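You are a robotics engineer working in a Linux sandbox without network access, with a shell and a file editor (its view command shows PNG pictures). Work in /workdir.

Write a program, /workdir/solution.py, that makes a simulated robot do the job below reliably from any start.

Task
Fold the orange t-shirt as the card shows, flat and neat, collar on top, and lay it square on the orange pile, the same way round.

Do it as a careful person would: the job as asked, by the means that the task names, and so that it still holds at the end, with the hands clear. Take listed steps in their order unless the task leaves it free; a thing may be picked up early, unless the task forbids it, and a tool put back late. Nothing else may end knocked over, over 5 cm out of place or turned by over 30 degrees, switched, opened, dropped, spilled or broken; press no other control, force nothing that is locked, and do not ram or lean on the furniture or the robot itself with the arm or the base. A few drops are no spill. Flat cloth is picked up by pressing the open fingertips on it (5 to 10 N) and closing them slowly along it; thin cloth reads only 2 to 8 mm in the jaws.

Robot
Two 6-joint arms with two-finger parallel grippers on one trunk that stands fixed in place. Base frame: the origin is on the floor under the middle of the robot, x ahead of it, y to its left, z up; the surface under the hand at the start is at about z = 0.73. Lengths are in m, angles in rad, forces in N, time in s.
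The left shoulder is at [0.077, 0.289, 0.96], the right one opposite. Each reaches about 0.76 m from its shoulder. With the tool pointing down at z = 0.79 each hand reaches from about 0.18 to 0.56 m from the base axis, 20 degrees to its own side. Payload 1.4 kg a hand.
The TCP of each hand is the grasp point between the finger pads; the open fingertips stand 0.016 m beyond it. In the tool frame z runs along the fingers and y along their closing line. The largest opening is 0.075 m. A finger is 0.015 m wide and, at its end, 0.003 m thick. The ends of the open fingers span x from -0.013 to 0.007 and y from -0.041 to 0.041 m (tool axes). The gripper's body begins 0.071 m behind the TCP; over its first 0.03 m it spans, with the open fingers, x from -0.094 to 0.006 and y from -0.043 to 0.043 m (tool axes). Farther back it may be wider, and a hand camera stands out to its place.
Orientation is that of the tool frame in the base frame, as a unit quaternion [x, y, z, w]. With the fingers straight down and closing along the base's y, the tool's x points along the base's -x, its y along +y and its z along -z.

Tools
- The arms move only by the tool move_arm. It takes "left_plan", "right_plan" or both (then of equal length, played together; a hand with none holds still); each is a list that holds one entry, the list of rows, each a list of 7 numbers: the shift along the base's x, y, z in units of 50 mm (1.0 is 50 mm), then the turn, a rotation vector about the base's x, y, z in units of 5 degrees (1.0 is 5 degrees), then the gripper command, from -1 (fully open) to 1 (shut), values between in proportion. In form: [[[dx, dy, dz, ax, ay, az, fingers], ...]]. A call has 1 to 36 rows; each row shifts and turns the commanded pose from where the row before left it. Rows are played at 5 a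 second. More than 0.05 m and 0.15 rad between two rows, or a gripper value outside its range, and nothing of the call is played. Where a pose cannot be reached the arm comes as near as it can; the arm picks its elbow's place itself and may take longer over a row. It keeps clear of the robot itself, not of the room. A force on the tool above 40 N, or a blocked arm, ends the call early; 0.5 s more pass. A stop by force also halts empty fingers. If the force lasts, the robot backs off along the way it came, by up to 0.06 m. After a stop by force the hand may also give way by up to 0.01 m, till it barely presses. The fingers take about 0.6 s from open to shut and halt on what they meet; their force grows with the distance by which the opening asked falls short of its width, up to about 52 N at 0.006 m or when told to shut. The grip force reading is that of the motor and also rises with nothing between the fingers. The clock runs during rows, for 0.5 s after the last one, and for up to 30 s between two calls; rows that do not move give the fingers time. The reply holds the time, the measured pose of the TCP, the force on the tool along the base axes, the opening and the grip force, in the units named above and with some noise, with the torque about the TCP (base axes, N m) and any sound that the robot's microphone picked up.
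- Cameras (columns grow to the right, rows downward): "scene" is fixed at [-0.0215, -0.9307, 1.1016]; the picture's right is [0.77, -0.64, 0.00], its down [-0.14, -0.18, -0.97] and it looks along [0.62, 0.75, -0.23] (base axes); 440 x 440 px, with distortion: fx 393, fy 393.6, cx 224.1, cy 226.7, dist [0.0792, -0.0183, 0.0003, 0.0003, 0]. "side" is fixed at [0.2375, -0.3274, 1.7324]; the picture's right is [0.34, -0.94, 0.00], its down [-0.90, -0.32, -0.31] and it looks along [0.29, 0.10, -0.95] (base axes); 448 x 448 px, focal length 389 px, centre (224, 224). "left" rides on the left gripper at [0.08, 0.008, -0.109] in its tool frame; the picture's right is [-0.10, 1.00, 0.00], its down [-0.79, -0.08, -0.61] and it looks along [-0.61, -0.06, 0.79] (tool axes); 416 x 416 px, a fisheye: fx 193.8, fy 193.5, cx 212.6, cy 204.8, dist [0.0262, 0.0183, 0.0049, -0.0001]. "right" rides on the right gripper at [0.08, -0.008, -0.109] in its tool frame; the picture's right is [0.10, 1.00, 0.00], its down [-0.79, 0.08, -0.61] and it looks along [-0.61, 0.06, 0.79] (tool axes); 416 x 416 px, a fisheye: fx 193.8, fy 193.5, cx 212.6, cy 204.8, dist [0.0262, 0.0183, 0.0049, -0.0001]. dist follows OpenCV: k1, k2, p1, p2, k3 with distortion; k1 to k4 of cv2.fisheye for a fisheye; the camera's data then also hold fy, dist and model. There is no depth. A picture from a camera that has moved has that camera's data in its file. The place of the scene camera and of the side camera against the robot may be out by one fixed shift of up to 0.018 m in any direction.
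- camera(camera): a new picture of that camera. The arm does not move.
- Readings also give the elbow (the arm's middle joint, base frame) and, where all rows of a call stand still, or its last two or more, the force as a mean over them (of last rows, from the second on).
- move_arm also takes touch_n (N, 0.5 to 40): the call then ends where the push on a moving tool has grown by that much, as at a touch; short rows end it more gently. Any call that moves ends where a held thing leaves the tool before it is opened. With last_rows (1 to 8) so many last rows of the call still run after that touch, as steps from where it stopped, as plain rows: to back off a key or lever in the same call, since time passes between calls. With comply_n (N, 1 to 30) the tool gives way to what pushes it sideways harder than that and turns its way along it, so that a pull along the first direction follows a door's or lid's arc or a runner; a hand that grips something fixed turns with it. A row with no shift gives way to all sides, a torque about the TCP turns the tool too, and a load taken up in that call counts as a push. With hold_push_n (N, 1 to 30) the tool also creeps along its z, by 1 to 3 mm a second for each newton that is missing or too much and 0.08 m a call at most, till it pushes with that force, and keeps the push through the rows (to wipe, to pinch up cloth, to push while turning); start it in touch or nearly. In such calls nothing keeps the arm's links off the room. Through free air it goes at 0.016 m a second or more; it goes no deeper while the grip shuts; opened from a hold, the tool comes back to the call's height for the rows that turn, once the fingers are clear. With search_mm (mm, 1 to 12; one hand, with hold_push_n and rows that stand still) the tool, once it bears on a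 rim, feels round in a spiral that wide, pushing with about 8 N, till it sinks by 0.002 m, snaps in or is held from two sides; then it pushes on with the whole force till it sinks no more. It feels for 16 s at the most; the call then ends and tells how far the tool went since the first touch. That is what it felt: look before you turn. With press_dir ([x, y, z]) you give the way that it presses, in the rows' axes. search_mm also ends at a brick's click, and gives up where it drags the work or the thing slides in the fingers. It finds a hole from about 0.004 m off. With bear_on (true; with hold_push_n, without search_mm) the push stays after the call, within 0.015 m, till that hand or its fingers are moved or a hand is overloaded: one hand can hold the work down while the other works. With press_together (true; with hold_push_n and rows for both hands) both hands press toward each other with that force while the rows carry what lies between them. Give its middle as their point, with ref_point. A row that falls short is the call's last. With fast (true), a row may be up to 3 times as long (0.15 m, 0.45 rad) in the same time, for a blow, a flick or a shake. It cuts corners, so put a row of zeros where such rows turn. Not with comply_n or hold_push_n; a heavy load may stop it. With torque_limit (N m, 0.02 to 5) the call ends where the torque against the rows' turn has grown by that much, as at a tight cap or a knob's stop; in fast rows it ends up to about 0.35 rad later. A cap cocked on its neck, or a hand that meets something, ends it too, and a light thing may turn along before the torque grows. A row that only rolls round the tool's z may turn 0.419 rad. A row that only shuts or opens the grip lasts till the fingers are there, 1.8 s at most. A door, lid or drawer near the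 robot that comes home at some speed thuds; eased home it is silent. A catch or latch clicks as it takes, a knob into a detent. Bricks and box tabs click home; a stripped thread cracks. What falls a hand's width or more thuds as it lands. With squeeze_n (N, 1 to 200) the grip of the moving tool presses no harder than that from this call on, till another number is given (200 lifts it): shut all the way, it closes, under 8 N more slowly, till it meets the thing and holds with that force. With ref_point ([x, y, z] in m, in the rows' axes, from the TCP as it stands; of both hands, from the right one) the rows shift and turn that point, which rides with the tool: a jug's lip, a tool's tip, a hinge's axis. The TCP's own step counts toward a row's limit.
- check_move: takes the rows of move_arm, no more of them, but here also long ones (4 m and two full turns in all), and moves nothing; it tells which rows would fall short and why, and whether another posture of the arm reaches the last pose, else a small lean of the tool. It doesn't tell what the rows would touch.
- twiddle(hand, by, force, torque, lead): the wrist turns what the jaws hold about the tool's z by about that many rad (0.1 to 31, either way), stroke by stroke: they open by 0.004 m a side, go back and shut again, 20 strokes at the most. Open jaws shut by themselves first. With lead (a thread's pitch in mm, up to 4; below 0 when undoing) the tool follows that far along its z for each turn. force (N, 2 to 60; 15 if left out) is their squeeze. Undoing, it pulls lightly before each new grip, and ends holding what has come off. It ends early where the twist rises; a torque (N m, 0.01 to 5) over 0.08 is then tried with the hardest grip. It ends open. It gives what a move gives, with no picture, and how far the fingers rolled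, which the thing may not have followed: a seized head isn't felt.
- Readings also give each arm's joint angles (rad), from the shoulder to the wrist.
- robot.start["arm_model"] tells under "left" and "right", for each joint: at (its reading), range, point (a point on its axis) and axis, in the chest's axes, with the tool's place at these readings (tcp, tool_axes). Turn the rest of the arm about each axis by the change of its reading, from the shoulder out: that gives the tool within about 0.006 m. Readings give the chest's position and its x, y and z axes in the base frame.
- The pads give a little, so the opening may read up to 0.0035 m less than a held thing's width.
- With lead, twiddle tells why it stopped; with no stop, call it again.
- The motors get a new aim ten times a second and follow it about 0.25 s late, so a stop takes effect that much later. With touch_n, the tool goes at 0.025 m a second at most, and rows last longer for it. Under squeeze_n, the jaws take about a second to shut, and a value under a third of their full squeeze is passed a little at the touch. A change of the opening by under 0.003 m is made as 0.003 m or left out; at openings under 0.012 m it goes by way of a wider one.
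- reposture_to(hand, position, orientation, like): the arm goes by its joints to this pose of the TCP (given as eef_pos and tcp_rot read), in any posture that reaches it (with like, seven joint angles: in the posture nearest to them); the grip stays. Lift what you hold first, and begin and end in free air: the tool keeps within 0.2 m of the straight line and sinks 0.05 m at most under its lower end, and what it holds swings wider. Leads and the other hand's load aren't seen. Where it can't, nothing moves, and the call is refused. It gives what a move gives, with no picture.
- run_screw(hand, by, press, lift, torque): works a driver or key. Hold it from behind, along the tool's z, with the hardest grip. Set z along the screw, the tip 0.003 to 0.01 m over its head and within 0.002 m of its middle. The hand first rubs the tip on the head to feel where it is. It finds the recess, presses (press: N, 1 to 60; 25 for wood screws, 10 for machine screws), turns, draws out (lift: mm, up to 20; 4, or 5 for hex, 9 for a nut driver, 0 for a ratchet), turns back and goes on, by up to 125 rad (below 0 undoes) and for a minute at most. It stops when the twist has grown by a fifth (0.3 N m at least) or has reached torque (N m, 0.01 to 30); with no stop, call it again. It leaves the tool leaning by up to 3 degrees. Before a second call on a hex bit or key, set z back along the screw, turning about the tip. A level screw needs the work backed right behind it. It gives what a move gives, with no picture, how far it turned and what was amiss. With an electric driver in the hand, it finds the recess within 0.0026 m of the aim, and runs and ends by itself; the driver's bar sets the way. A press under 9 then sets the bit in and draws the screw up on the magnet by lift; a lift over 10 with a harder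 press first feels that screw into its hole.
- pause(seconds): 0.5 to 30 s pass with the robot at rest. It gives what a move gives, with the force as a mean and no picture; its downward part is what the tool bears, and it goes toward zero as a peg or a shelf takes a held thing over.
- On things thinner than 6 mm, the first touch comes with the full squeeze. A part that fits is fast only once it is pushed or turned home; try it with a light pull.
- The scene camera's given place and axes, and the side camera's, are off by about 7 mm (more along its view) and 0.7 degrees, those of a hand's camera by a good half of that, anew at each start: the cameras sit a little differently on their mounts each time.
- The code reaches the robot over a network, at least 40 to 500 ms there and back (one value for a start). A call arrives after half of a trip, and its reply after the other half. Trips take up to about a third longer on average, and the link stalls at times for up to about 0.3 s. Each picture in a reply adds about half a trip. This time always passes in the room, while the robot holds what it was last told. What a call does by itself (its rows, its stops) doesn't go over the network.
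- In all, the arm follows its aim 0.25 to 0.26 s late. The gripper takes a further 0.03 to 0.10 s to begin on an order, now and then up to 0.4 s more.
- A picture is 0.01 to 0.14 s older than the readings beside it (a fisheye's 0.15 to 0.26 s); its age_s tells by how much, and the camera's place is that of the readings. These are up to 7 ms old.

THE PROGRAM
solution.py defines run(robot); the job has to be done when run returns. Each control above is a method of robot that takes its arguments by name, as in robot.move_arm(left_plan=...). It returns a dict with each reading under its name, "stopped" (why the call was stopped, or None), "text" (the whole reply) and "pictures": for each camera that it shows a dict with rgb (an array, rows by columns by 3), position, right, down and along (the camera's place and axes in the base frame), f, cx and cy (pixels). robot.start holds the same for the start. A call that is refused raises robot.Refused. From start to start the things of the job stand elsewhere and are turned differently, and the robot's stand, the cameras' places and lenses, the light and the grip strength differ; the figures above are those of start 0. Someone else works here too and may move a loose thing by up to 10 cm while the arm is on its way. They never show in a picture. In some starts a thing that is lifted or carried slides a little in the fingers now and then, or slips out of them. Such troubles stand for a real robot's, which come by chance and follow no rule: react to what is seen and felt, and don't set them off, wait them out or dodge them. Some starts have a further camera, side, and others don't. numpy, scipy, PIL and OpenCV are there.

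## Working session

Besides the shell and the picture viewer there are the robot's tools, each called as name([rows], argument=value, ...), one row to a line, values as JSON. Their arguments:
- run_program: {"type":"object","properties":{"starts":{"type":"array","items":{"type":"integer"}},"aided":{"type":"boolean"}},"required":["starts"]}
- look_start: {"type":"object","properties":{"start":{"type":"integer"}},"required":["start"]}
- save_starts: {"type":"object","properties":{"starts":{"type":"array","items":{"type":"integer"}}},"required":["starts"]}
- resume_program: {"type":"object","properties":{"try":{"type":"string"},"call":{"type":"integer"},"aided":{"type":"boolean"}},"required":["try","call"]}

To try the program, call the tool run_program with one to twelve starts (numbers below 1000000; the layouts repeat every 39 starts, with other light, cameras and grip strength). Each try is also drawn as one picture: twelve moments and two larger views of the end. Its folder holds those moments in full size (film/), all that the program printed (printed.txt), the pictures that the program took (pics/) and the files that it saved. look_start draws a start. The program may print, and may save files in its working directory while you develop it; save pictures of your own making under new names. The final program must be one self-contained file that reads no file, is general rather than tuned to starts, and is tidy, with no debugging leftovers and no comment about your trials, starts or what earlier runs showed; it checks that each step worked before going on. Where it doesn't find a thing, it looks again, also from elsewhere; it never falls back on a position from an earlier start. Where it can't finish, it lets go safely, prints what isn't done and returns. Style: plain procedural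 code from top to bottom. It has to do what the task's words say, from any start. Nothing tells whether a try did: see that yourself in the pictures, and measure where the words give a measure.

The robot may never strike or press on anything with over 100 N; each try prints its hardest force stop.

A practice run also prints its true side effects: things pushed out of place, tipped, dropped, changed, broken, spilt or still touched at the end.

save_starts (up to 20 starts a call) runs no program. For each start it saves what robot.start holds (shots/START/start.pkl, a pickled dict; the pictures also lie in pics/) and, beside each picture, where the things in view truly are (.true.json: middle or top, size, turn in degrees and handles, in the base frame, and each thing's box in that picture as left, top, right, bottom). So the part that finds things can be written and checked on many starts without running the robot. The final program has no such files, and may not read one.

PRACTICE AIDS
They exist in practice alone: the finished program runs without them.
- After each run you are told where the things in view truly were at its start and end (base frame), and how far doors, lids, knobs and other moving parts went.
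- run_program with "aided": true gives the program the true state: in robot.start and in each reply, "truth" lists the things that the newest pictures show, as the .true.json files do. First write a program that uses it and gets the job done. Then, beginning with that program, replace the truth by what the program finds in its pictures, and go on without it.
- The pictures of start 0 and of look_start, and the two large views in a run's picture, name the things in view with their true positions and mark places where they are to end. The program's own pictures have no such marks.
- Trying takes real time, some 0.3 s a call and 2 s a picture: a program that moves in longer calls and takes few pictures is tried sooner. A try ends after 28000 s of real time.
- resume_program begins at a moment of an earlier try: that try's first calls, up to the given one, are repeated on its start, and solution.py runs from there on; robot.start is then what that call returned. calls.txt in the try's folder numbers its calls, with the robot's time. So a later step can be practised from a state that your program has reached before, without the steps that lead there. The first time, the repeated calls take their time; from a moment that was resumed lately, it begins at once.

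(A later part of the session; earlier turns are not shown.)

run_program(starts=[0], aided=true)

```text
start 0: the program ran to its end; ended at 25 s after 21 calls; force stops 0; side effects: derby tee is still touched; picture: runs/002_start0/film.png
truly, at the start (base frame, m): orange t-shirt middle [0.484, -0.05, 0.732], its own corners (two of the hem, then the upper outer ends) [[0.224, 0.132, 0.732], [0.224, -0.232, 0.733], [0.611, -0.325, 0.733], [0.611, 0.224, 0.733]], the middle of its top edge [0.708, -0.05, 0.732], 100% lying open; folded orange t-shirt middle [0.345, -0.417, 0.761], turned -88.0 degrees; folded orange t-shirt middle [0.342, -0.413, 0.74], turned -91.0 degrees
truly, at the end (base frame, m): orange t-shirt middle [0.455, -0.1, 0.79], its own corners (two of the hem, then the upper outer ends) [[0.275, -0.151, 0.732], [0.317, -0.185, 0.981], [0.505, -0.308, 0.731], [0.501, 0.165, 0.732]], the middle of its top edge [0.654, -0.083, 0.732], 62% lying open; folded orange t-shirt middle [0.345, -0.417, 0.761], turned -88.0 degrees; folded orange t-shirt middle [0.342, -0.413, 0.74], turned -91.0 degrees
f: [1.92, -1.396]
chest position: [0.0, 0.0001, 0.96]
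chest axes: [[1.0, 0.0, 0.0], [0.0, 1.0, 0.0], [0.0, 0.0, 1.0]]
pinch t=16.90 None wall 51.2
    left [0.2657, 0.0872, 0.7486] [0.005, 1.0, -0.014, 0.006] [-0.8, 3.3, 6.4] 0.0748 0.1
    right [0.259, -0.1845, 0.7506] [0.001, 1.0, 0.017, -0.01] [3.0, -1.5, 8.6] 0.0027 51.6
    pics []
time: 16.9
left_eef_pos: [0.2657, 0.0872, 0.7486]
left_tcp_rot: [0.005, 1.0, -0.014, 0.006]
left_force: [-0.8, 3.3, 6.4]
left_mean force: [-1.25, 1.85, 6.08]
left_moment: [-0.13, 0.0, 0.04]
left_grip_width: 0.0748
left_finger_force: 0.1
left_joint angles: [0.7, 0.562, 0.0, 2.128, 0.424, 1.557, 0.689]
left_elbow: [0.1829, 0.1961, 1.183]
right_eef_pos: [0.259, -0.1845, 0.7506]
right_tcp_rot: [0.001, 1.0, 0.017, -0.01]
right_force: [3.0, -1.5, 8.6]
right_mean force: [2.0, -0.84, 8.01]
right_moment: [0.1, 1.13, 0.06]
right_grip_width: 0.0027
right_finger_force: 51.6
right_joint angles: [0.419, 0.431, 0.0, 2.363, 0.351, 1.531, 0.421]
right_elbow: [0.1791, -0.247, 1.2]
right joints allow a turn about the tool's z of: [1.571, -2.618]
chest position: [0.0, 0.0001, 0.96]
chest axes: [[1.0, 0.0, 0.0], [0.0, 1.0, 0.0], [0.0, 0.0, 1.0]]
lift t=19.60 None wall 67.9
    left [0.2632, 0.0879, 0.8306] [0.005, 1.0, -0.014, -0.002] [0.0, 1.3, -2.3] 0.0 40.3
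    right [0.2625, -0.1864, 0.8332] [0.001, 1.0, 0.015, 0.002] [-0.2, -0.9, -2.2] 0.0027 52.7
    pics []
lift t=23.70 None wall 97.7
    left [0.3483, 0.0848, 1.011] [0.005, 1.0, -0.021, 0.013] [-6.2, 2.6, -2.5] 0.0 39.8
    right [0.3527, -0.1829, 1.0195] [0.002, 1.0, 0.016, 0.009] [-5.2, -0.5, -3.3] 0.0027 51.6
    pics []
end t=23.70 None wall 112.0
    left [0.3483, 0.0848, 1.011] [0.005, 1.0, -0.021, 0.013] [-6.2, 2.6, -2.5] 0.0 39.8
    right [0.3527, -0.1829, 1.0195] [0.002, 1.0, 0.016, 0.009] [-5.2, -0.5, -3.3] 0.0027 51.6
    pics []
[{'name': 'orange t-shirt', 'centre': [0.458, -0.099, 0.79], 'corners': [[0.497, -0.309, 0.732], [0.683, -0.136, 0.732], [0.49, 0.17, 0.733], [0.275, -0.151, 0.732]], 'top_z': 1.015, 'own_corners': [[0.275, -0.151, 0.732], [0.322, -0.184, 0.981], [0.509, -0.307, 0.731], [0.501, 0.166, 0.732]], 'lies_open': 0.62, 'neck': [0.656, -0.081, 0.732]}, {'name': 'folded orange t-shirt', 'centre': [0.345, -0.417, 0.761], 'size': [0.215, 0.244, 0.021], 'yaw': -88.0, 'tilt': 0, 'foot_top_z': [0.751, 0.771]}, {'name': 'folded orange t-shirt', 'centre': [0.342, -0.413, 0.74], 'size': [0.215, 0.244, 0.021], 'yaw': -91.0, 'tilt': 0, 'foot_top_z': [0.728, 0.752]}]
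```

```bash
cd /workdir; ls runs/002_start0 runs/002_start0/*/; cat runs/002_start0/calls.txt | cut -c1-200; grep -v -e chest -e elbow -e "joint angles" -e moment runs/002_start0/printed.txt | head -120 | cut -c1-260
```

```text
runs/002_start0:
calls.txt
film
film.png
pics
printed.txt
solution.py

runs/002_start0/film/:
00_0s.png
01_5s.png
02_5s.png
03_10s.png
04_10s.png
05_17s.png
06_17s.png
07_21s.png
08_21s.png
09_25s.png
10_25s.png
11_25s.png

runs/002_start0/pics/:
000_left.json
000_left.png
000_right.json
000_right.png
000_scene.json
000_scene.png
000_side.json
000_side.png
004_left.json
004_left.png
005_right.json
005_right.png
013_left.json
013_left.png
014_right.json
014_right.png
016_left.json
016_left.png
017_right.json
017_right.png
018_side.json
018_side.png
019_scene.json
019_scene.png
021_left.json
021_left.png
022_right.json
022_right.png
023_side.json
023_side.png
024_scene.json
024_scene.png
1 2.3 s move_arm
2 3.5 s move_arm
3 4.6 s move_arm
4 4.8 s camera
5 5.2 s camera
6 7.7 s move_arm
7 10.3 s move_arm
8 11.9 s move_arm
9 16.9 s move_arm
10 17.1 s camera
11 17.5 s camera
12 19.6 s move_arm
13 19.8 s camera
14 20.1 s camera
15 20.4 s camera
16 20.9 s camera
17 23.7 s move_arm
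18 23.9 s camera
19 24.3 s camera
20 24.8 s camera
21 25.2 s camera
['Refused', 'start']
start t=0.00 None wall 0.0
    left [0.3184, 0.096, 0.9782] [0.005, 1.0, -0.006, 0.0] [-1.0, 0.2, -0.2] 0.0751 0.0
    right [0.3014, -0.1431, 0.9837] [-0.001, 1.0, 0.005, -0.001] [-0.6, -0.1, -0.2] 0.0751 0.0
    pics ['scene', 'right', 'left', 'side']
above t=2.30 None wall 1.9
    left [0.2589, 0.094, 0.7877] [0.008, 1.0, -0.002, -0.007] [-0.3, 0.5, 2.3] 0.0751 0.1
    right [0.2535, -0.1905, 0.7868] [0.001, 1.0, -0.002, -0.015] [0.1, 1.6, 0.7] 0.0751 0.0
    pics []
time: 2.3
left_eef_pos: [0.2589, 0.094, 0.7877]
left_tcp_rot: [0.008, 1.0, -0.002, -0.007]
left_force: [-0.3, 0.5, 2.3]
left_grip_width: 0.0751
left_finger_force: 0.1
right_eef_pos: [0.2535, -0.1905, 0.7868]
right_tcp_rot: [0.001, 1.0, -0.002, -0.015]
right_force: [0.1, 1.6, 0.7]
right_grip_width: 0.0751
right_finger_force: 0.0
left joints allow a turn about the tool's z of: [1.92, -1.396]
right joints allow a turn about the tool's z of: [1.571, -1.92]
still t=3.50 None wall 2.7
    left [0.2644, 0.0886, 0.7861] [0.005, 1.0, -0.012, 0.005] [0.6, 0.6, 1.5] 0.0751 0.0
    right [0.2622, -0.1866, 0.7847] [0.0, 1.0, 0.007, 0.004] [0.0, 1.3, 2.4] 0.0751 0.2
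    pics []
still t=4.60 None wall 3.4
    left [0.2643, 0.0886, 0.786] [0.005, 1.0, -0.011, 0.004] [-0.1, 0.6, 2.0] 0.0751 0.1
    right [0.2621, -0.1867, 0.7847] [0.0, 1.0, 0.007, 0.004] [0.1, 1.2, 1.2] 0.0751 0.0
    pics []
touch t=7.70 None wall 9.5
    left [0.2643, 0.0879, 0.7507] [0.005, 1.0, -0.012, 0.005] [-0.3, 1.1, 2.6] 0.0751 0.1
    right [0.2618, -0.1869, 0.7845] [0.0, 1.0, 0.006, 0.003] [-0.1, 0.3, 2.0] 0.0751 0.0
    pics []
time: 7.7
left_eef_pos: [0.2643, 0.0879, 0.7507]
left_tcp_rot: [0.005, 1.0, -0.012, 0.005]
left_force: [-0.3, 1.1, 2.6]
left_grip_width: 0.0751
left_finger_force: 0.1
left hand out of reach, approached as far as the arm can: row 8 (row 8: the arm would meet the robot's body; short by 0.004 m and 0.0 rad)
right_eef_pos: [0.2618, -0.1869, 0.7845]
right_tcp_rot: [0.0, 1.0, 0.006, 0.003]
right_force: [-0.1, 0.3, 2.0]
right_grip_width: 0.0751
right_finger_force: 0.0
left joints allow a turn about the tool's z of: [1.92, -1.396]
touch t=10.30 stopped in row 9 (right hand): the force on the tool changed by as much as was asked (hand on the robot's body); the commanded pose now lies on the row's line, as far along as the tool got wall 20.4
    left [0.2646, 0.0881, 0.7509] [0.005, 1.0, -0.012, 0.005] [-0.9, 0.1, 1.1] 0.0751 0.0
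    right [0.2605, -0.186, 0.7516] [0.001, 1.0, 0.011, -0.004] [2.1, 0.4, 1.3] 0.0751 0.1
    pics []
time: 10.3
left_eef_pos: [0.2646, 0.0881, 0.7509]
left_tcp_rot: [0.005, 1.0, -0.012, 0.005]
left_force: [-0.9, 0.1, 1.1]
left_grip_width: 0.0751
left_finger_force: 0.0
right_eef_pos: [0.2605, -0.186, 0.7516]
right_tcp_rot: [0.001, 1.0, 0.011, -0.004]
right_force: [2.1, 0.4, 1.3]
right_grip_width: 0.0751
right_finger_force: 0.1
right hand out of reach, approached as far as the arm can: row 8 (row 8: the arm would meet the robot's body; short by 0.003 m and 0.0 rad)
right joints allow a turn about the tool's z of: [1.571, -1.92]
stopped in row 9 (right hand): the force on the tool changed by as much as was asked (hand on the robot's body); the commanded pose now lies on the row's line, as far along as the tool got
pinch t=11.90 None wall 28.2
    left [0.2656, 0.0874, 0.7487] [0.005, 1.0, -0.014, 0.006] [-1.6, 1.5, 6.0] 0.0748 0.0
    right [0.2605, -0.186, 0.7516] [0.001, 1.0, 0.011, -0.004] [0.4, 0.4, -1.7] 0.0751 0.0
    pics []
time: 11.9
left_eef_pos: [0.2656, 0.0874, 0.7487]
left_tcp_rot: [0.005, 1.0, -0.014, 0.006]
left_force: [-1.6, 1.5, 6.0]
left_mean force: [-0.66, 0.63, 2.85]
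left_grip_width: 0.0748
left_finger_force: 0.0
left hand out of reach, approached as far as the arm can: row 4 (row 4: the arm would meet the robot's body; short by 0.0 m and 0.0 rad)
right_eef_pos: [0.2605, -0.186, 0.7516]
right_tcp_rot: [0.001, 1.0, 0.011, -0.004]
right_force: [0.4, 0.4, -1.7]
right_mean force: [0.34, -0.05, 0.15]
right_grip_width: 0.0751
right_finger_force: 0.0
left joints allow a turn about the tool's z of: [1.92, -1.396]
pinch t=16.90 None wall 51.2
    left [0.2657, 0.0872, 0.7486] [0.005, 1.0, -0.014, 0.006] [-0.8, 3.3, 6.4] 0.0748 0.1
    right [0.259, -0.1845, 0.7506] [0.001, 1.0, 0.017, -0.01] [3.0, -1.5, 8.6] 0.0027 51.6
    pics []
time: 16.9
left_eef_pos: [0.2657, 0.0872, 0.7486]
left_tcp_rot: [0.005, 1.0, -0.014, 0.006]
left_force: [-0.8, 3.3, 6.4]
left_mean force: [-1.25, 1.85, 6.08]
left_grip_width: 0.0748
left_finger_force: 0.1
right_eef_pos: [0.259, -0.1845, 0.7506]
right_tcp_rot: [0.001, 1.0, 0.017, -0.01]
right_force: [3.0, -1.5, 8.6]
right_mean force: [2.0, -0.84, 8.01]
right_grip_width: 0.0027
right_finger_force: 51.6
right joints allow a turn about the tool's z of: [1.571, -2.618]
lift t=19.60 None wall 67.9
    left [0.2632, 0.0879, 0.8306] [0.005, 1.0, -0.014, -0.002] [0.0, 1.3, -2.3] 0.0 40.3
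    right [0.2625, -0.1864, 0.8332] [0.001, 1.0, 0.015, 0.002] [-0.2, -0.9, -2.2] 0.0027 52.7
    pics []
lift t=23.70 None wall 97.7
    left [0.3483, 0.0848, 1.011] [0.005, 1.0, -0.021, 0.013] [-6.2, 2.6, -2.5] 0.0 39.8
    right [0.3527, -0.1829, 1.0195] [0.002, 1.0, 0.016, 0.009] [-5.2, -0.5, -3.3] 0.0027 51.6
    pics []
end t=23.70 None wall 112.0
    left [0.3483, 0.0848, 1.011] [0.005, 1.0, -0.021, 0.013] [-6.2, 2.6, -2.5] 0.0 39.8
    right [0.3527, -0.1829, 1.0195] [0.002, 1.0, 0.016, 0.009] [-5.2, -0.5, -3.3] 0.0027 51.6
    pics []
[{'name': 'orange t-shirt', 'centre': [0.458, -0.099, 0.79], 'corners': [[0.497, -0.309, 0.732], [0.683, -0.136, 0.732], [0.49, 0.17, 0.733], [0.275, -0.151, 0.732]], 'top_z': 1.015, 'own_corners': [[0.275, -0.151, 0.732], [0.322, -0.184, 0.981], [0.509, -0.30
```

View /workdir/runs/002_start0/film.png

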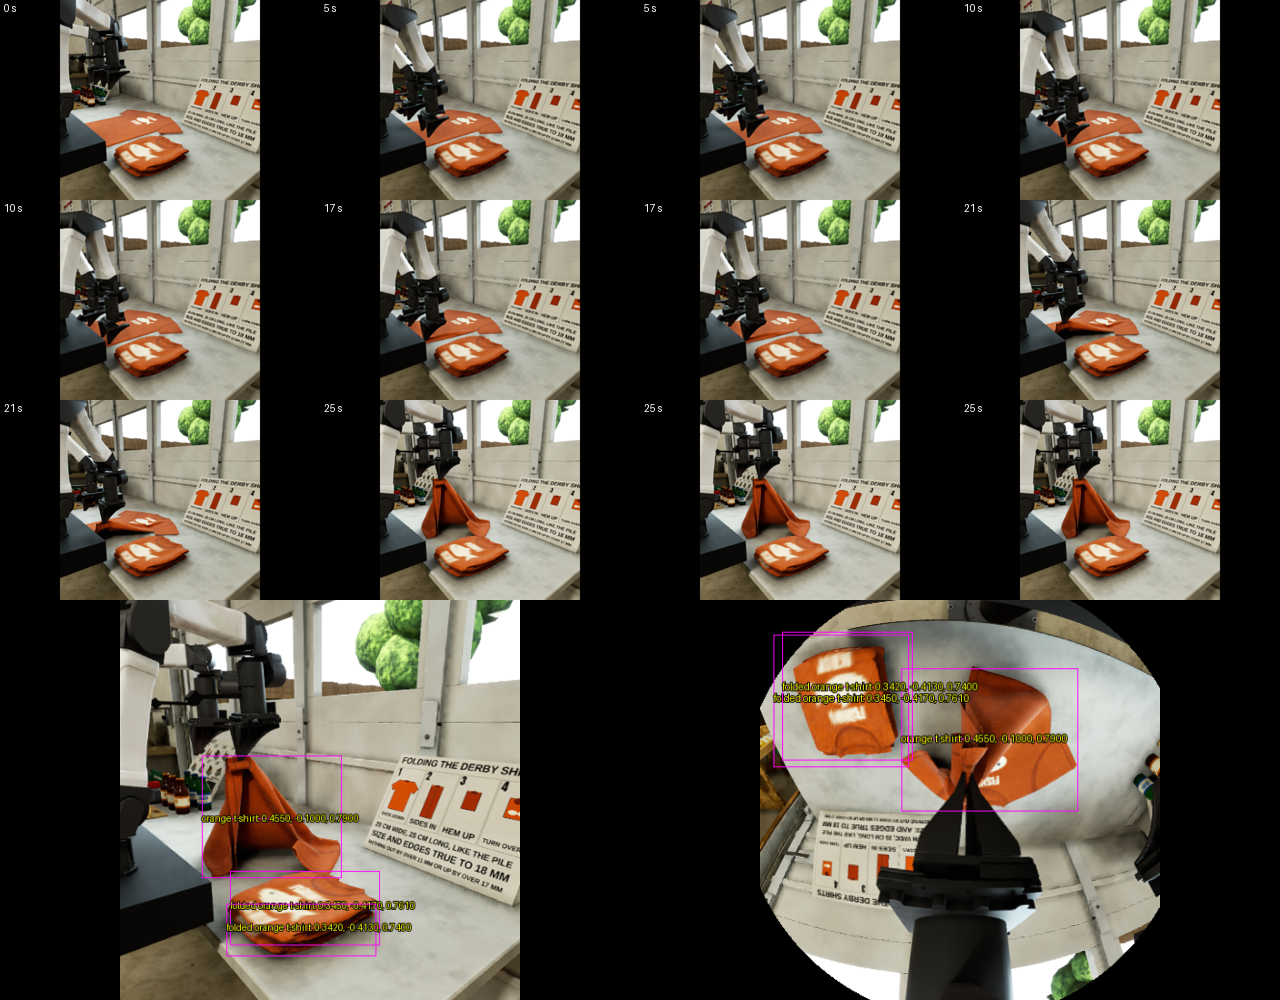

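```bash
cd /workdir; cat > dev/sheet.py <<'EOF'
import sys,cv2,numpy as np,os
def sheet(files,out,cols=4,size=480):
    ims=[]
    for f in files:
        im=cv2.imread(f);s=size/max(im.shape[:2]);im=cv2.resize(im,None,fx=s,fy=s,interpolation=cv2.INTER_CUBIC if s>1 else cv2.INTER_AREA)
        c=np.zeros((size,size,3),np.uint8);c[:im.shape[0],:im.shape[1]]=im[:size,:size]
        cv2.putText(c,os.path.basename(f)[:-4],(5,18),0,0.55,(0,255,255),2);ims.append(c)
    while len(ims)%cols: ims.append(np.zeros_like(ims[0]))
    cv2.imwrite(out,np.vstack([np.hstack(ims[i:i+cols]) for i in range(0,len(ims),cols)]))
if __name__=='__main__':
    sheet(sys.argv[3:],'/tmp/s.png',int(sys.argv[1]),int(sys.argv[2]))
EOF
cd runs/002_start0/pics; python3 /workdir/dev/sheet.py 3 560 005_right.png 014_right.png 017_right.png 019_scene.png 021_left.png 023_side.png
```

```text
(no output)
```

View /tmp/s.png

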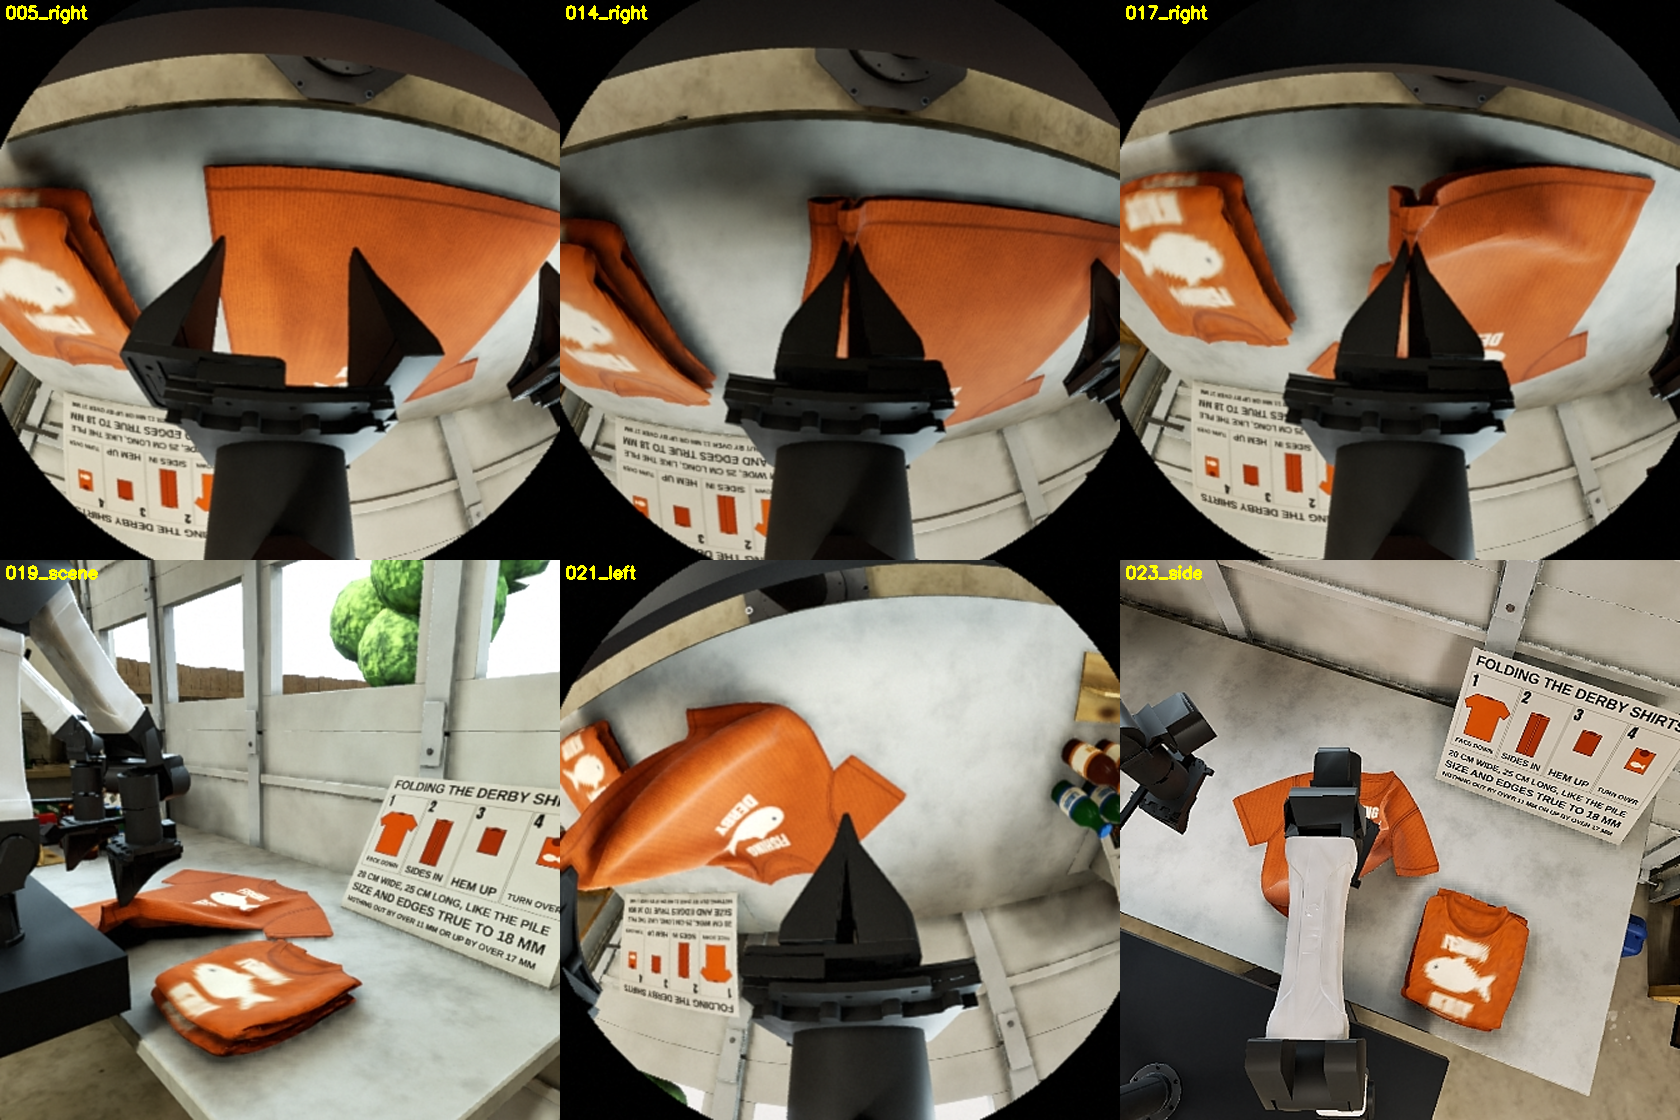

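save_starts(starts=[39,40,41,42,43,44,45,46,47,48,49,50,51,52,53,54,55,56,57,58])

```text
shots/39: start.pkl, pics/000_scene.true.json, pics/000_right.true.json, pics/000_left.true.json, pics/000_side.true.json
shots/40: start.pkl, pics/000_scene.true.json, pics/000_right.true.json, pics/000_left.true.json, pics/000_side.true.json
shots/41: start.pkl, pics/000_scene.true.json, pics/000_right.true.json, pics/000_left.true.json, pics/000_side.true.json
shots/42: start.pkl, pics/000_scene.true.json, pics/000_right.true.json, pics/000_left.true.json, pics/000_side.true.json
shots/43: start.pkl, pics/000_scene.true.json, pics/000_right.true.json, pics/000_left.true.json, pics/000_side.true.json
shots/44: start.pkl, pics/000_scene.true.json, pics/000_right.true.json, pics/000_left.true.json, pics/000_side.true.json
shots/45: start.pkl, pics/000_scene.true.json, pics/000_right.true.json, pics/000_left.true.json, pics/000_side.true.json
shots/46: start.pkl, pics/000_scene.true.json, pics/000_right.true.json, pics/000_left.true.json, pics/000_side.true.json
shots/47: start.pkl, pics/000_scene.true.json, pics/000_right.true.json, pics/000_left.true.json, pics/000_side.true.json
shots/48: start.pkl, pics/000_scene.true.json, pics/000_right.true.json, pics/000_left.true.json, pics/000_side.true.json
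shots/49: start.pkl, pics/000_scene.true.json, pics/000_right.true.json, pics/000_left.true.json, pics/000_side.true.json
shots/50: start.pkl, pics/000_scene.true.json, pics/000_right.true.json, pics/000_left.true.json, pics/000_side.true.json
shots/51: start.pkl, pics/000_scene.true.json, pics/000_right.true.json, pics/000_left.true.json, pics/000_side.true.json
shots/52: start.pkl, pics/000_scene.true.json, pics/000_right.true.json, pics/000_left.true.json, pics/000_side.true.json
shots/53: start.pkl, pics/000_scene.true.json, pics/000_right.true.json, pics/000_left.true.json, pics/000_side.true.json
shots/54: start.pkl, pics/000_scene.true.json, pics/000_right.true.json, pics/000_left.true.json, pics/000_side.true.json
shots/55: start.pkl, pics/000_scene.true.json, pics/000_right.true.json, pics/000_left.true.json, pics/000_side.true.json
shots/56: start.pkl, pics/000_scene.true.json, pics/000_right.true.json, pics/000_left.true.json, pics/000_side.true.json
shots/57: start.pkl, pics/000_scene.true.json, pics/000_right.true.json, pics/000_left.true.json, pics/000_side.true.json
shots/58: start.pkl, pics/000_scene.true.json, pics/000_right.true.json, pics/000_left.true.json, pics/000_side.true.json
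```

```bash
cd /workdir/dev; which gcc g++ cc clang; python3 -c "import numba" ; python3 -c "import matplotlib"; cat > cam.py <<'EOF'
import numpy as np,cv2,json,pickle,glob
def project(c,P):
    P=np.asarray(P,float)
    A=np.array([c['right'],c['down'],c['along']]);d=(P-np.array(c['position']))@A.T
    x,y,z=d[...,0],d[...,1],d[...,2]
    fx=c['f'];fy=c.get('fy',fx)
    if c.get('model')=='fisheye':
        r=np.hypot(x,y)+1e-12;t=np.arctan2(r,z);k=c['dist'];t2=t*t
        s=t*(1+t2*(k[0]+t2*(k[1]+t2*(k[2]+t2*k[3]))))/r;u,v=x*s,y*s
    else:
        z=np.maximum(z,1e-3);u,v=x/z,y/z
        if 'dist' in c:
            k1,k2,p1,p2,k3=c['dist'];r2=np.minimum(u*u+v*v,1.5);s=1+r2*(k1+r2*(k2+r2*k3))
            u,v=u*s+2*p1*u*v+p2*(r2+2*u*u),v*s+p1*(r2+2*v*v)+2*p2*u*v
    return np.stack([fx*u+c['cx'],fy*v+c['cy']],-1)
def top(c,z=0.732,x=(0.0,1.0),y=(-0.8,0.7),res=0.002,grid=True):
    xs=np.arange(x[1],x[0],-res);ys=np.arange(y[1],y[0],-res)
    X,Y=np.meshgrid(xs,ys,indexing='ij')
    uv=project(c,np.stack([X,Y,np.full_like(X,z)],-1)).astype(np.float32)
    im=cv2.remap(c['rgb'],uv[...,0]-0.5,uv[...,1]-0.5,cv2.INTER_CUBIC)
    if grid:
        o=im.copy()
        for g in np.arange(np.ceil(x[0]*10)/10,x[1],0.1):
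            r=int(round((x[1]-g)/res));cv2.line(o,(0,r),(im.shape[1],r),(0,255,255),1);cv2.putText(im,'%.1f'%g,(2,r-2),0,0.4,(0,0,255),1)
        for g in np.arange(np.ceil(y[0]*10)/10,y[1],0.1):
            r=int(round((y[1]-g)/res));cv2.line(o,(r,0),(r,im.shape[0]),(0,255,255),1);cv2.putText(im,'%.1f'%g,(r+2,12),0,0.4,(0,0,255),1)
        im=cv2.addWeighted(im,0.7,o,0.3,0)
    return im
def load(png):
    c=json.load(open(png[:-4]+'.json'));c['rgb']=cv2.imread(png)[:,:,::-1].copy();return c
def start(i): return pickle.load(open(f'/workdir/shots/{i}/start.pkl','rb'))
def truth(i):
    th={}
    for f in glob.glob(f'/workdir/shots/{i}/pics/*.true.json'):
        for t in json.load(open(f))['things']: th[(t['name'],tuple(t['centre']))]=t
    return list(th.values())
EOF
python3 -c "
from cam import *
ims=[top(start(i)['pictures']['side']) for i in (0,1,3,17)]
cv2.imwrite('/tmp/s.png',np.vstack([np.hstack(ims[:2]),np.hstack(ims[2:])])[:,:,::-1])
"
```

```text
which: no gcc in (/usr/local/sbin:/usr/local/bin:/usr/sbin:/usr/bin:/sbin:/bin)
which: no g++ in (/usr/local/sbin:/usr/local/bin:/usr/sbin:/usr/bin:/sbin:/bin)
which: no cc in (/usr/local/sbin:/usr/local/bin:/usr/sbin:/usr/bin:/sbin:/bin)
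which: no clang in (/usr/local/sbin:/usr/local/bin:/usr/sbin:/usr/bin:/sbin:/bin)
Traceback (most recent call last):
  File "<string>", line 1, in <module>
    import numba
ModuleNotFoundError: No module named 'numba'
Traceback (most recent call last):
  File "<string>", line 1, in <module>
    import matplotlib
ModuleNotFoundError: No module named 'matplotlib'
```

View /tmp/s.png

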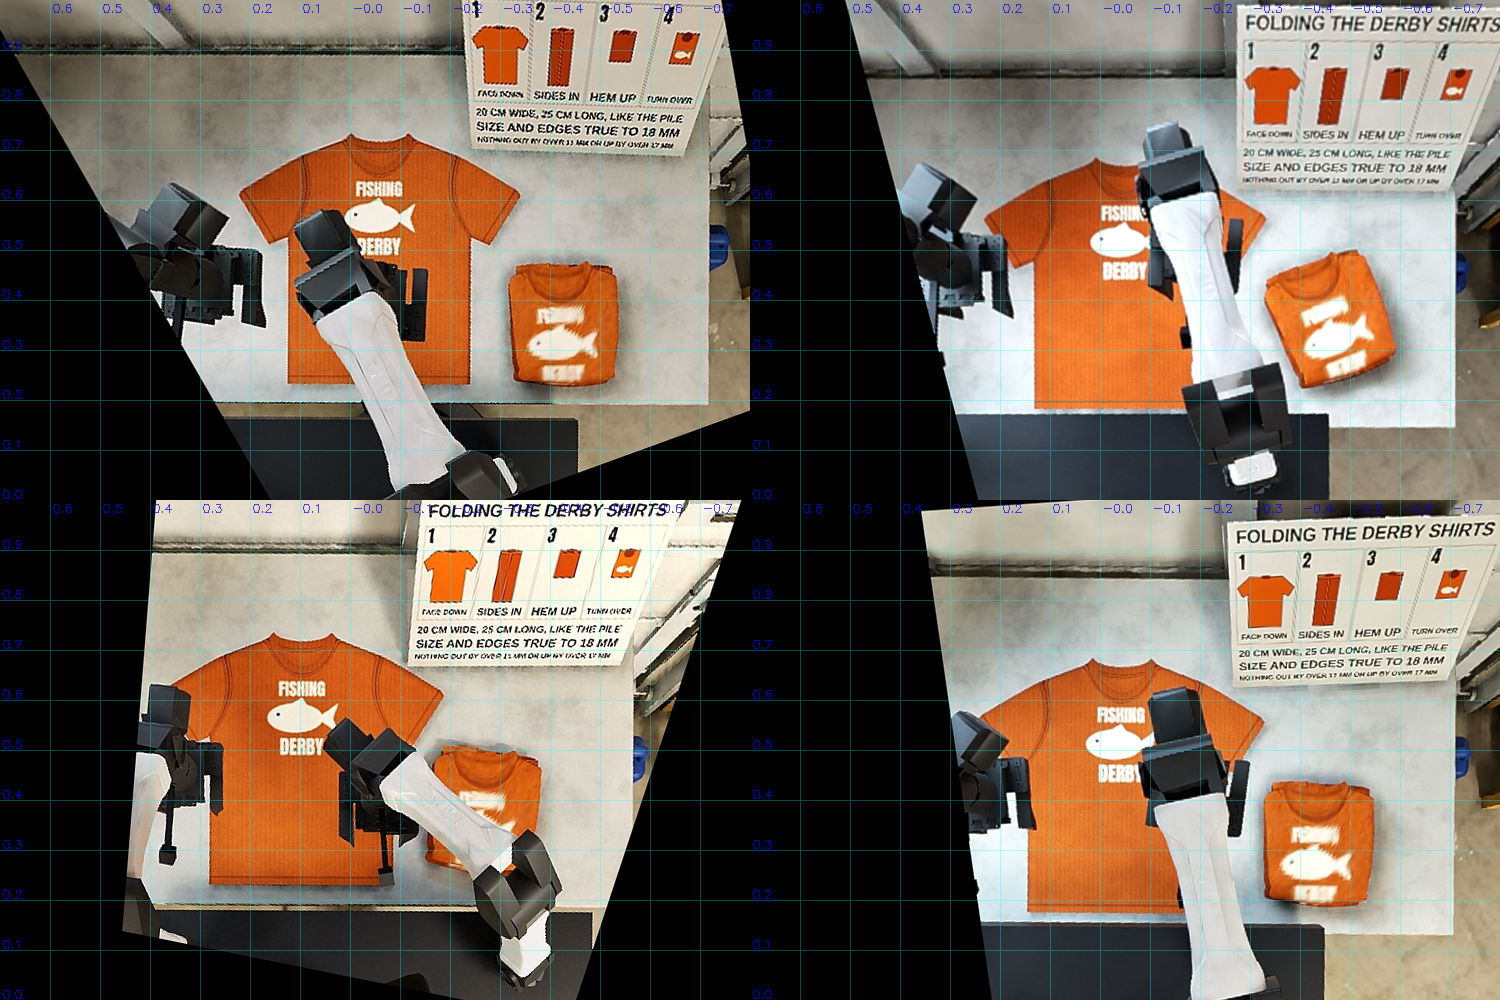

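```bash
cd /workdir/dev; python3 -c "
from cam import *
ims=[]
for i in (0,6,8,13,41,45,47,52):
  s=start(i)
  for h in ('left','right'):
    ims.append(s['pictures'][h]['rgb'])
ims=[cv2.resize(i,(400,400)) for i in ims]
cv2.imwrite('/tmp/s.png',np.vstack([np.hstack(ims[i*4:i*4+4]) for i in range(4)])[:,:,::-1])
s=start(14)
cv2.imwrite('/tmp/s2.png',top(s['pictures']['side'],x=(0.15,0.72),y=(-0.55,0.32),res=0.0007)[:,:,::-1])
for i in list(range(0,20,3)):
  s=start(i);c=s['pictures']['right'];print(c['f'],c['cx'],c['cy'],c['dist'],c['rgb'].shape,c['age_s'])
"
```

```text
193.8 212.6 204.8 [ 0.0262  0.0183  0.0049 -0.0001] (416, 416, 3) 0.195
193.8 212.6 204.8 [ 0.0262  0.0183  0.0049 -0.0001] (416, 416, 3) 0.238
193.8 212.6 204.8 [ 0.0262  0.0183  0.0049 -0.0001] (416, 416, 3) 0.158
193.8 212.6 204.8 [ 0.0262  0.0183  0.0049 -0.0001] (416, 416, 3) 0.237
193.8 212.6 204.8 [ 0.0262  0.0183  0.0049 -0.0001] (416, 416, 3) 0.191
193.8 212.6 204.8 [ 0.0262  0.0183  0.0049 -0.0001] (416, 416, 3) 0.201
193.8 212.6 204.8 [ 0.0262  0.0183  0.0049 -0.0001] (416, 416, 3) 0.176
```

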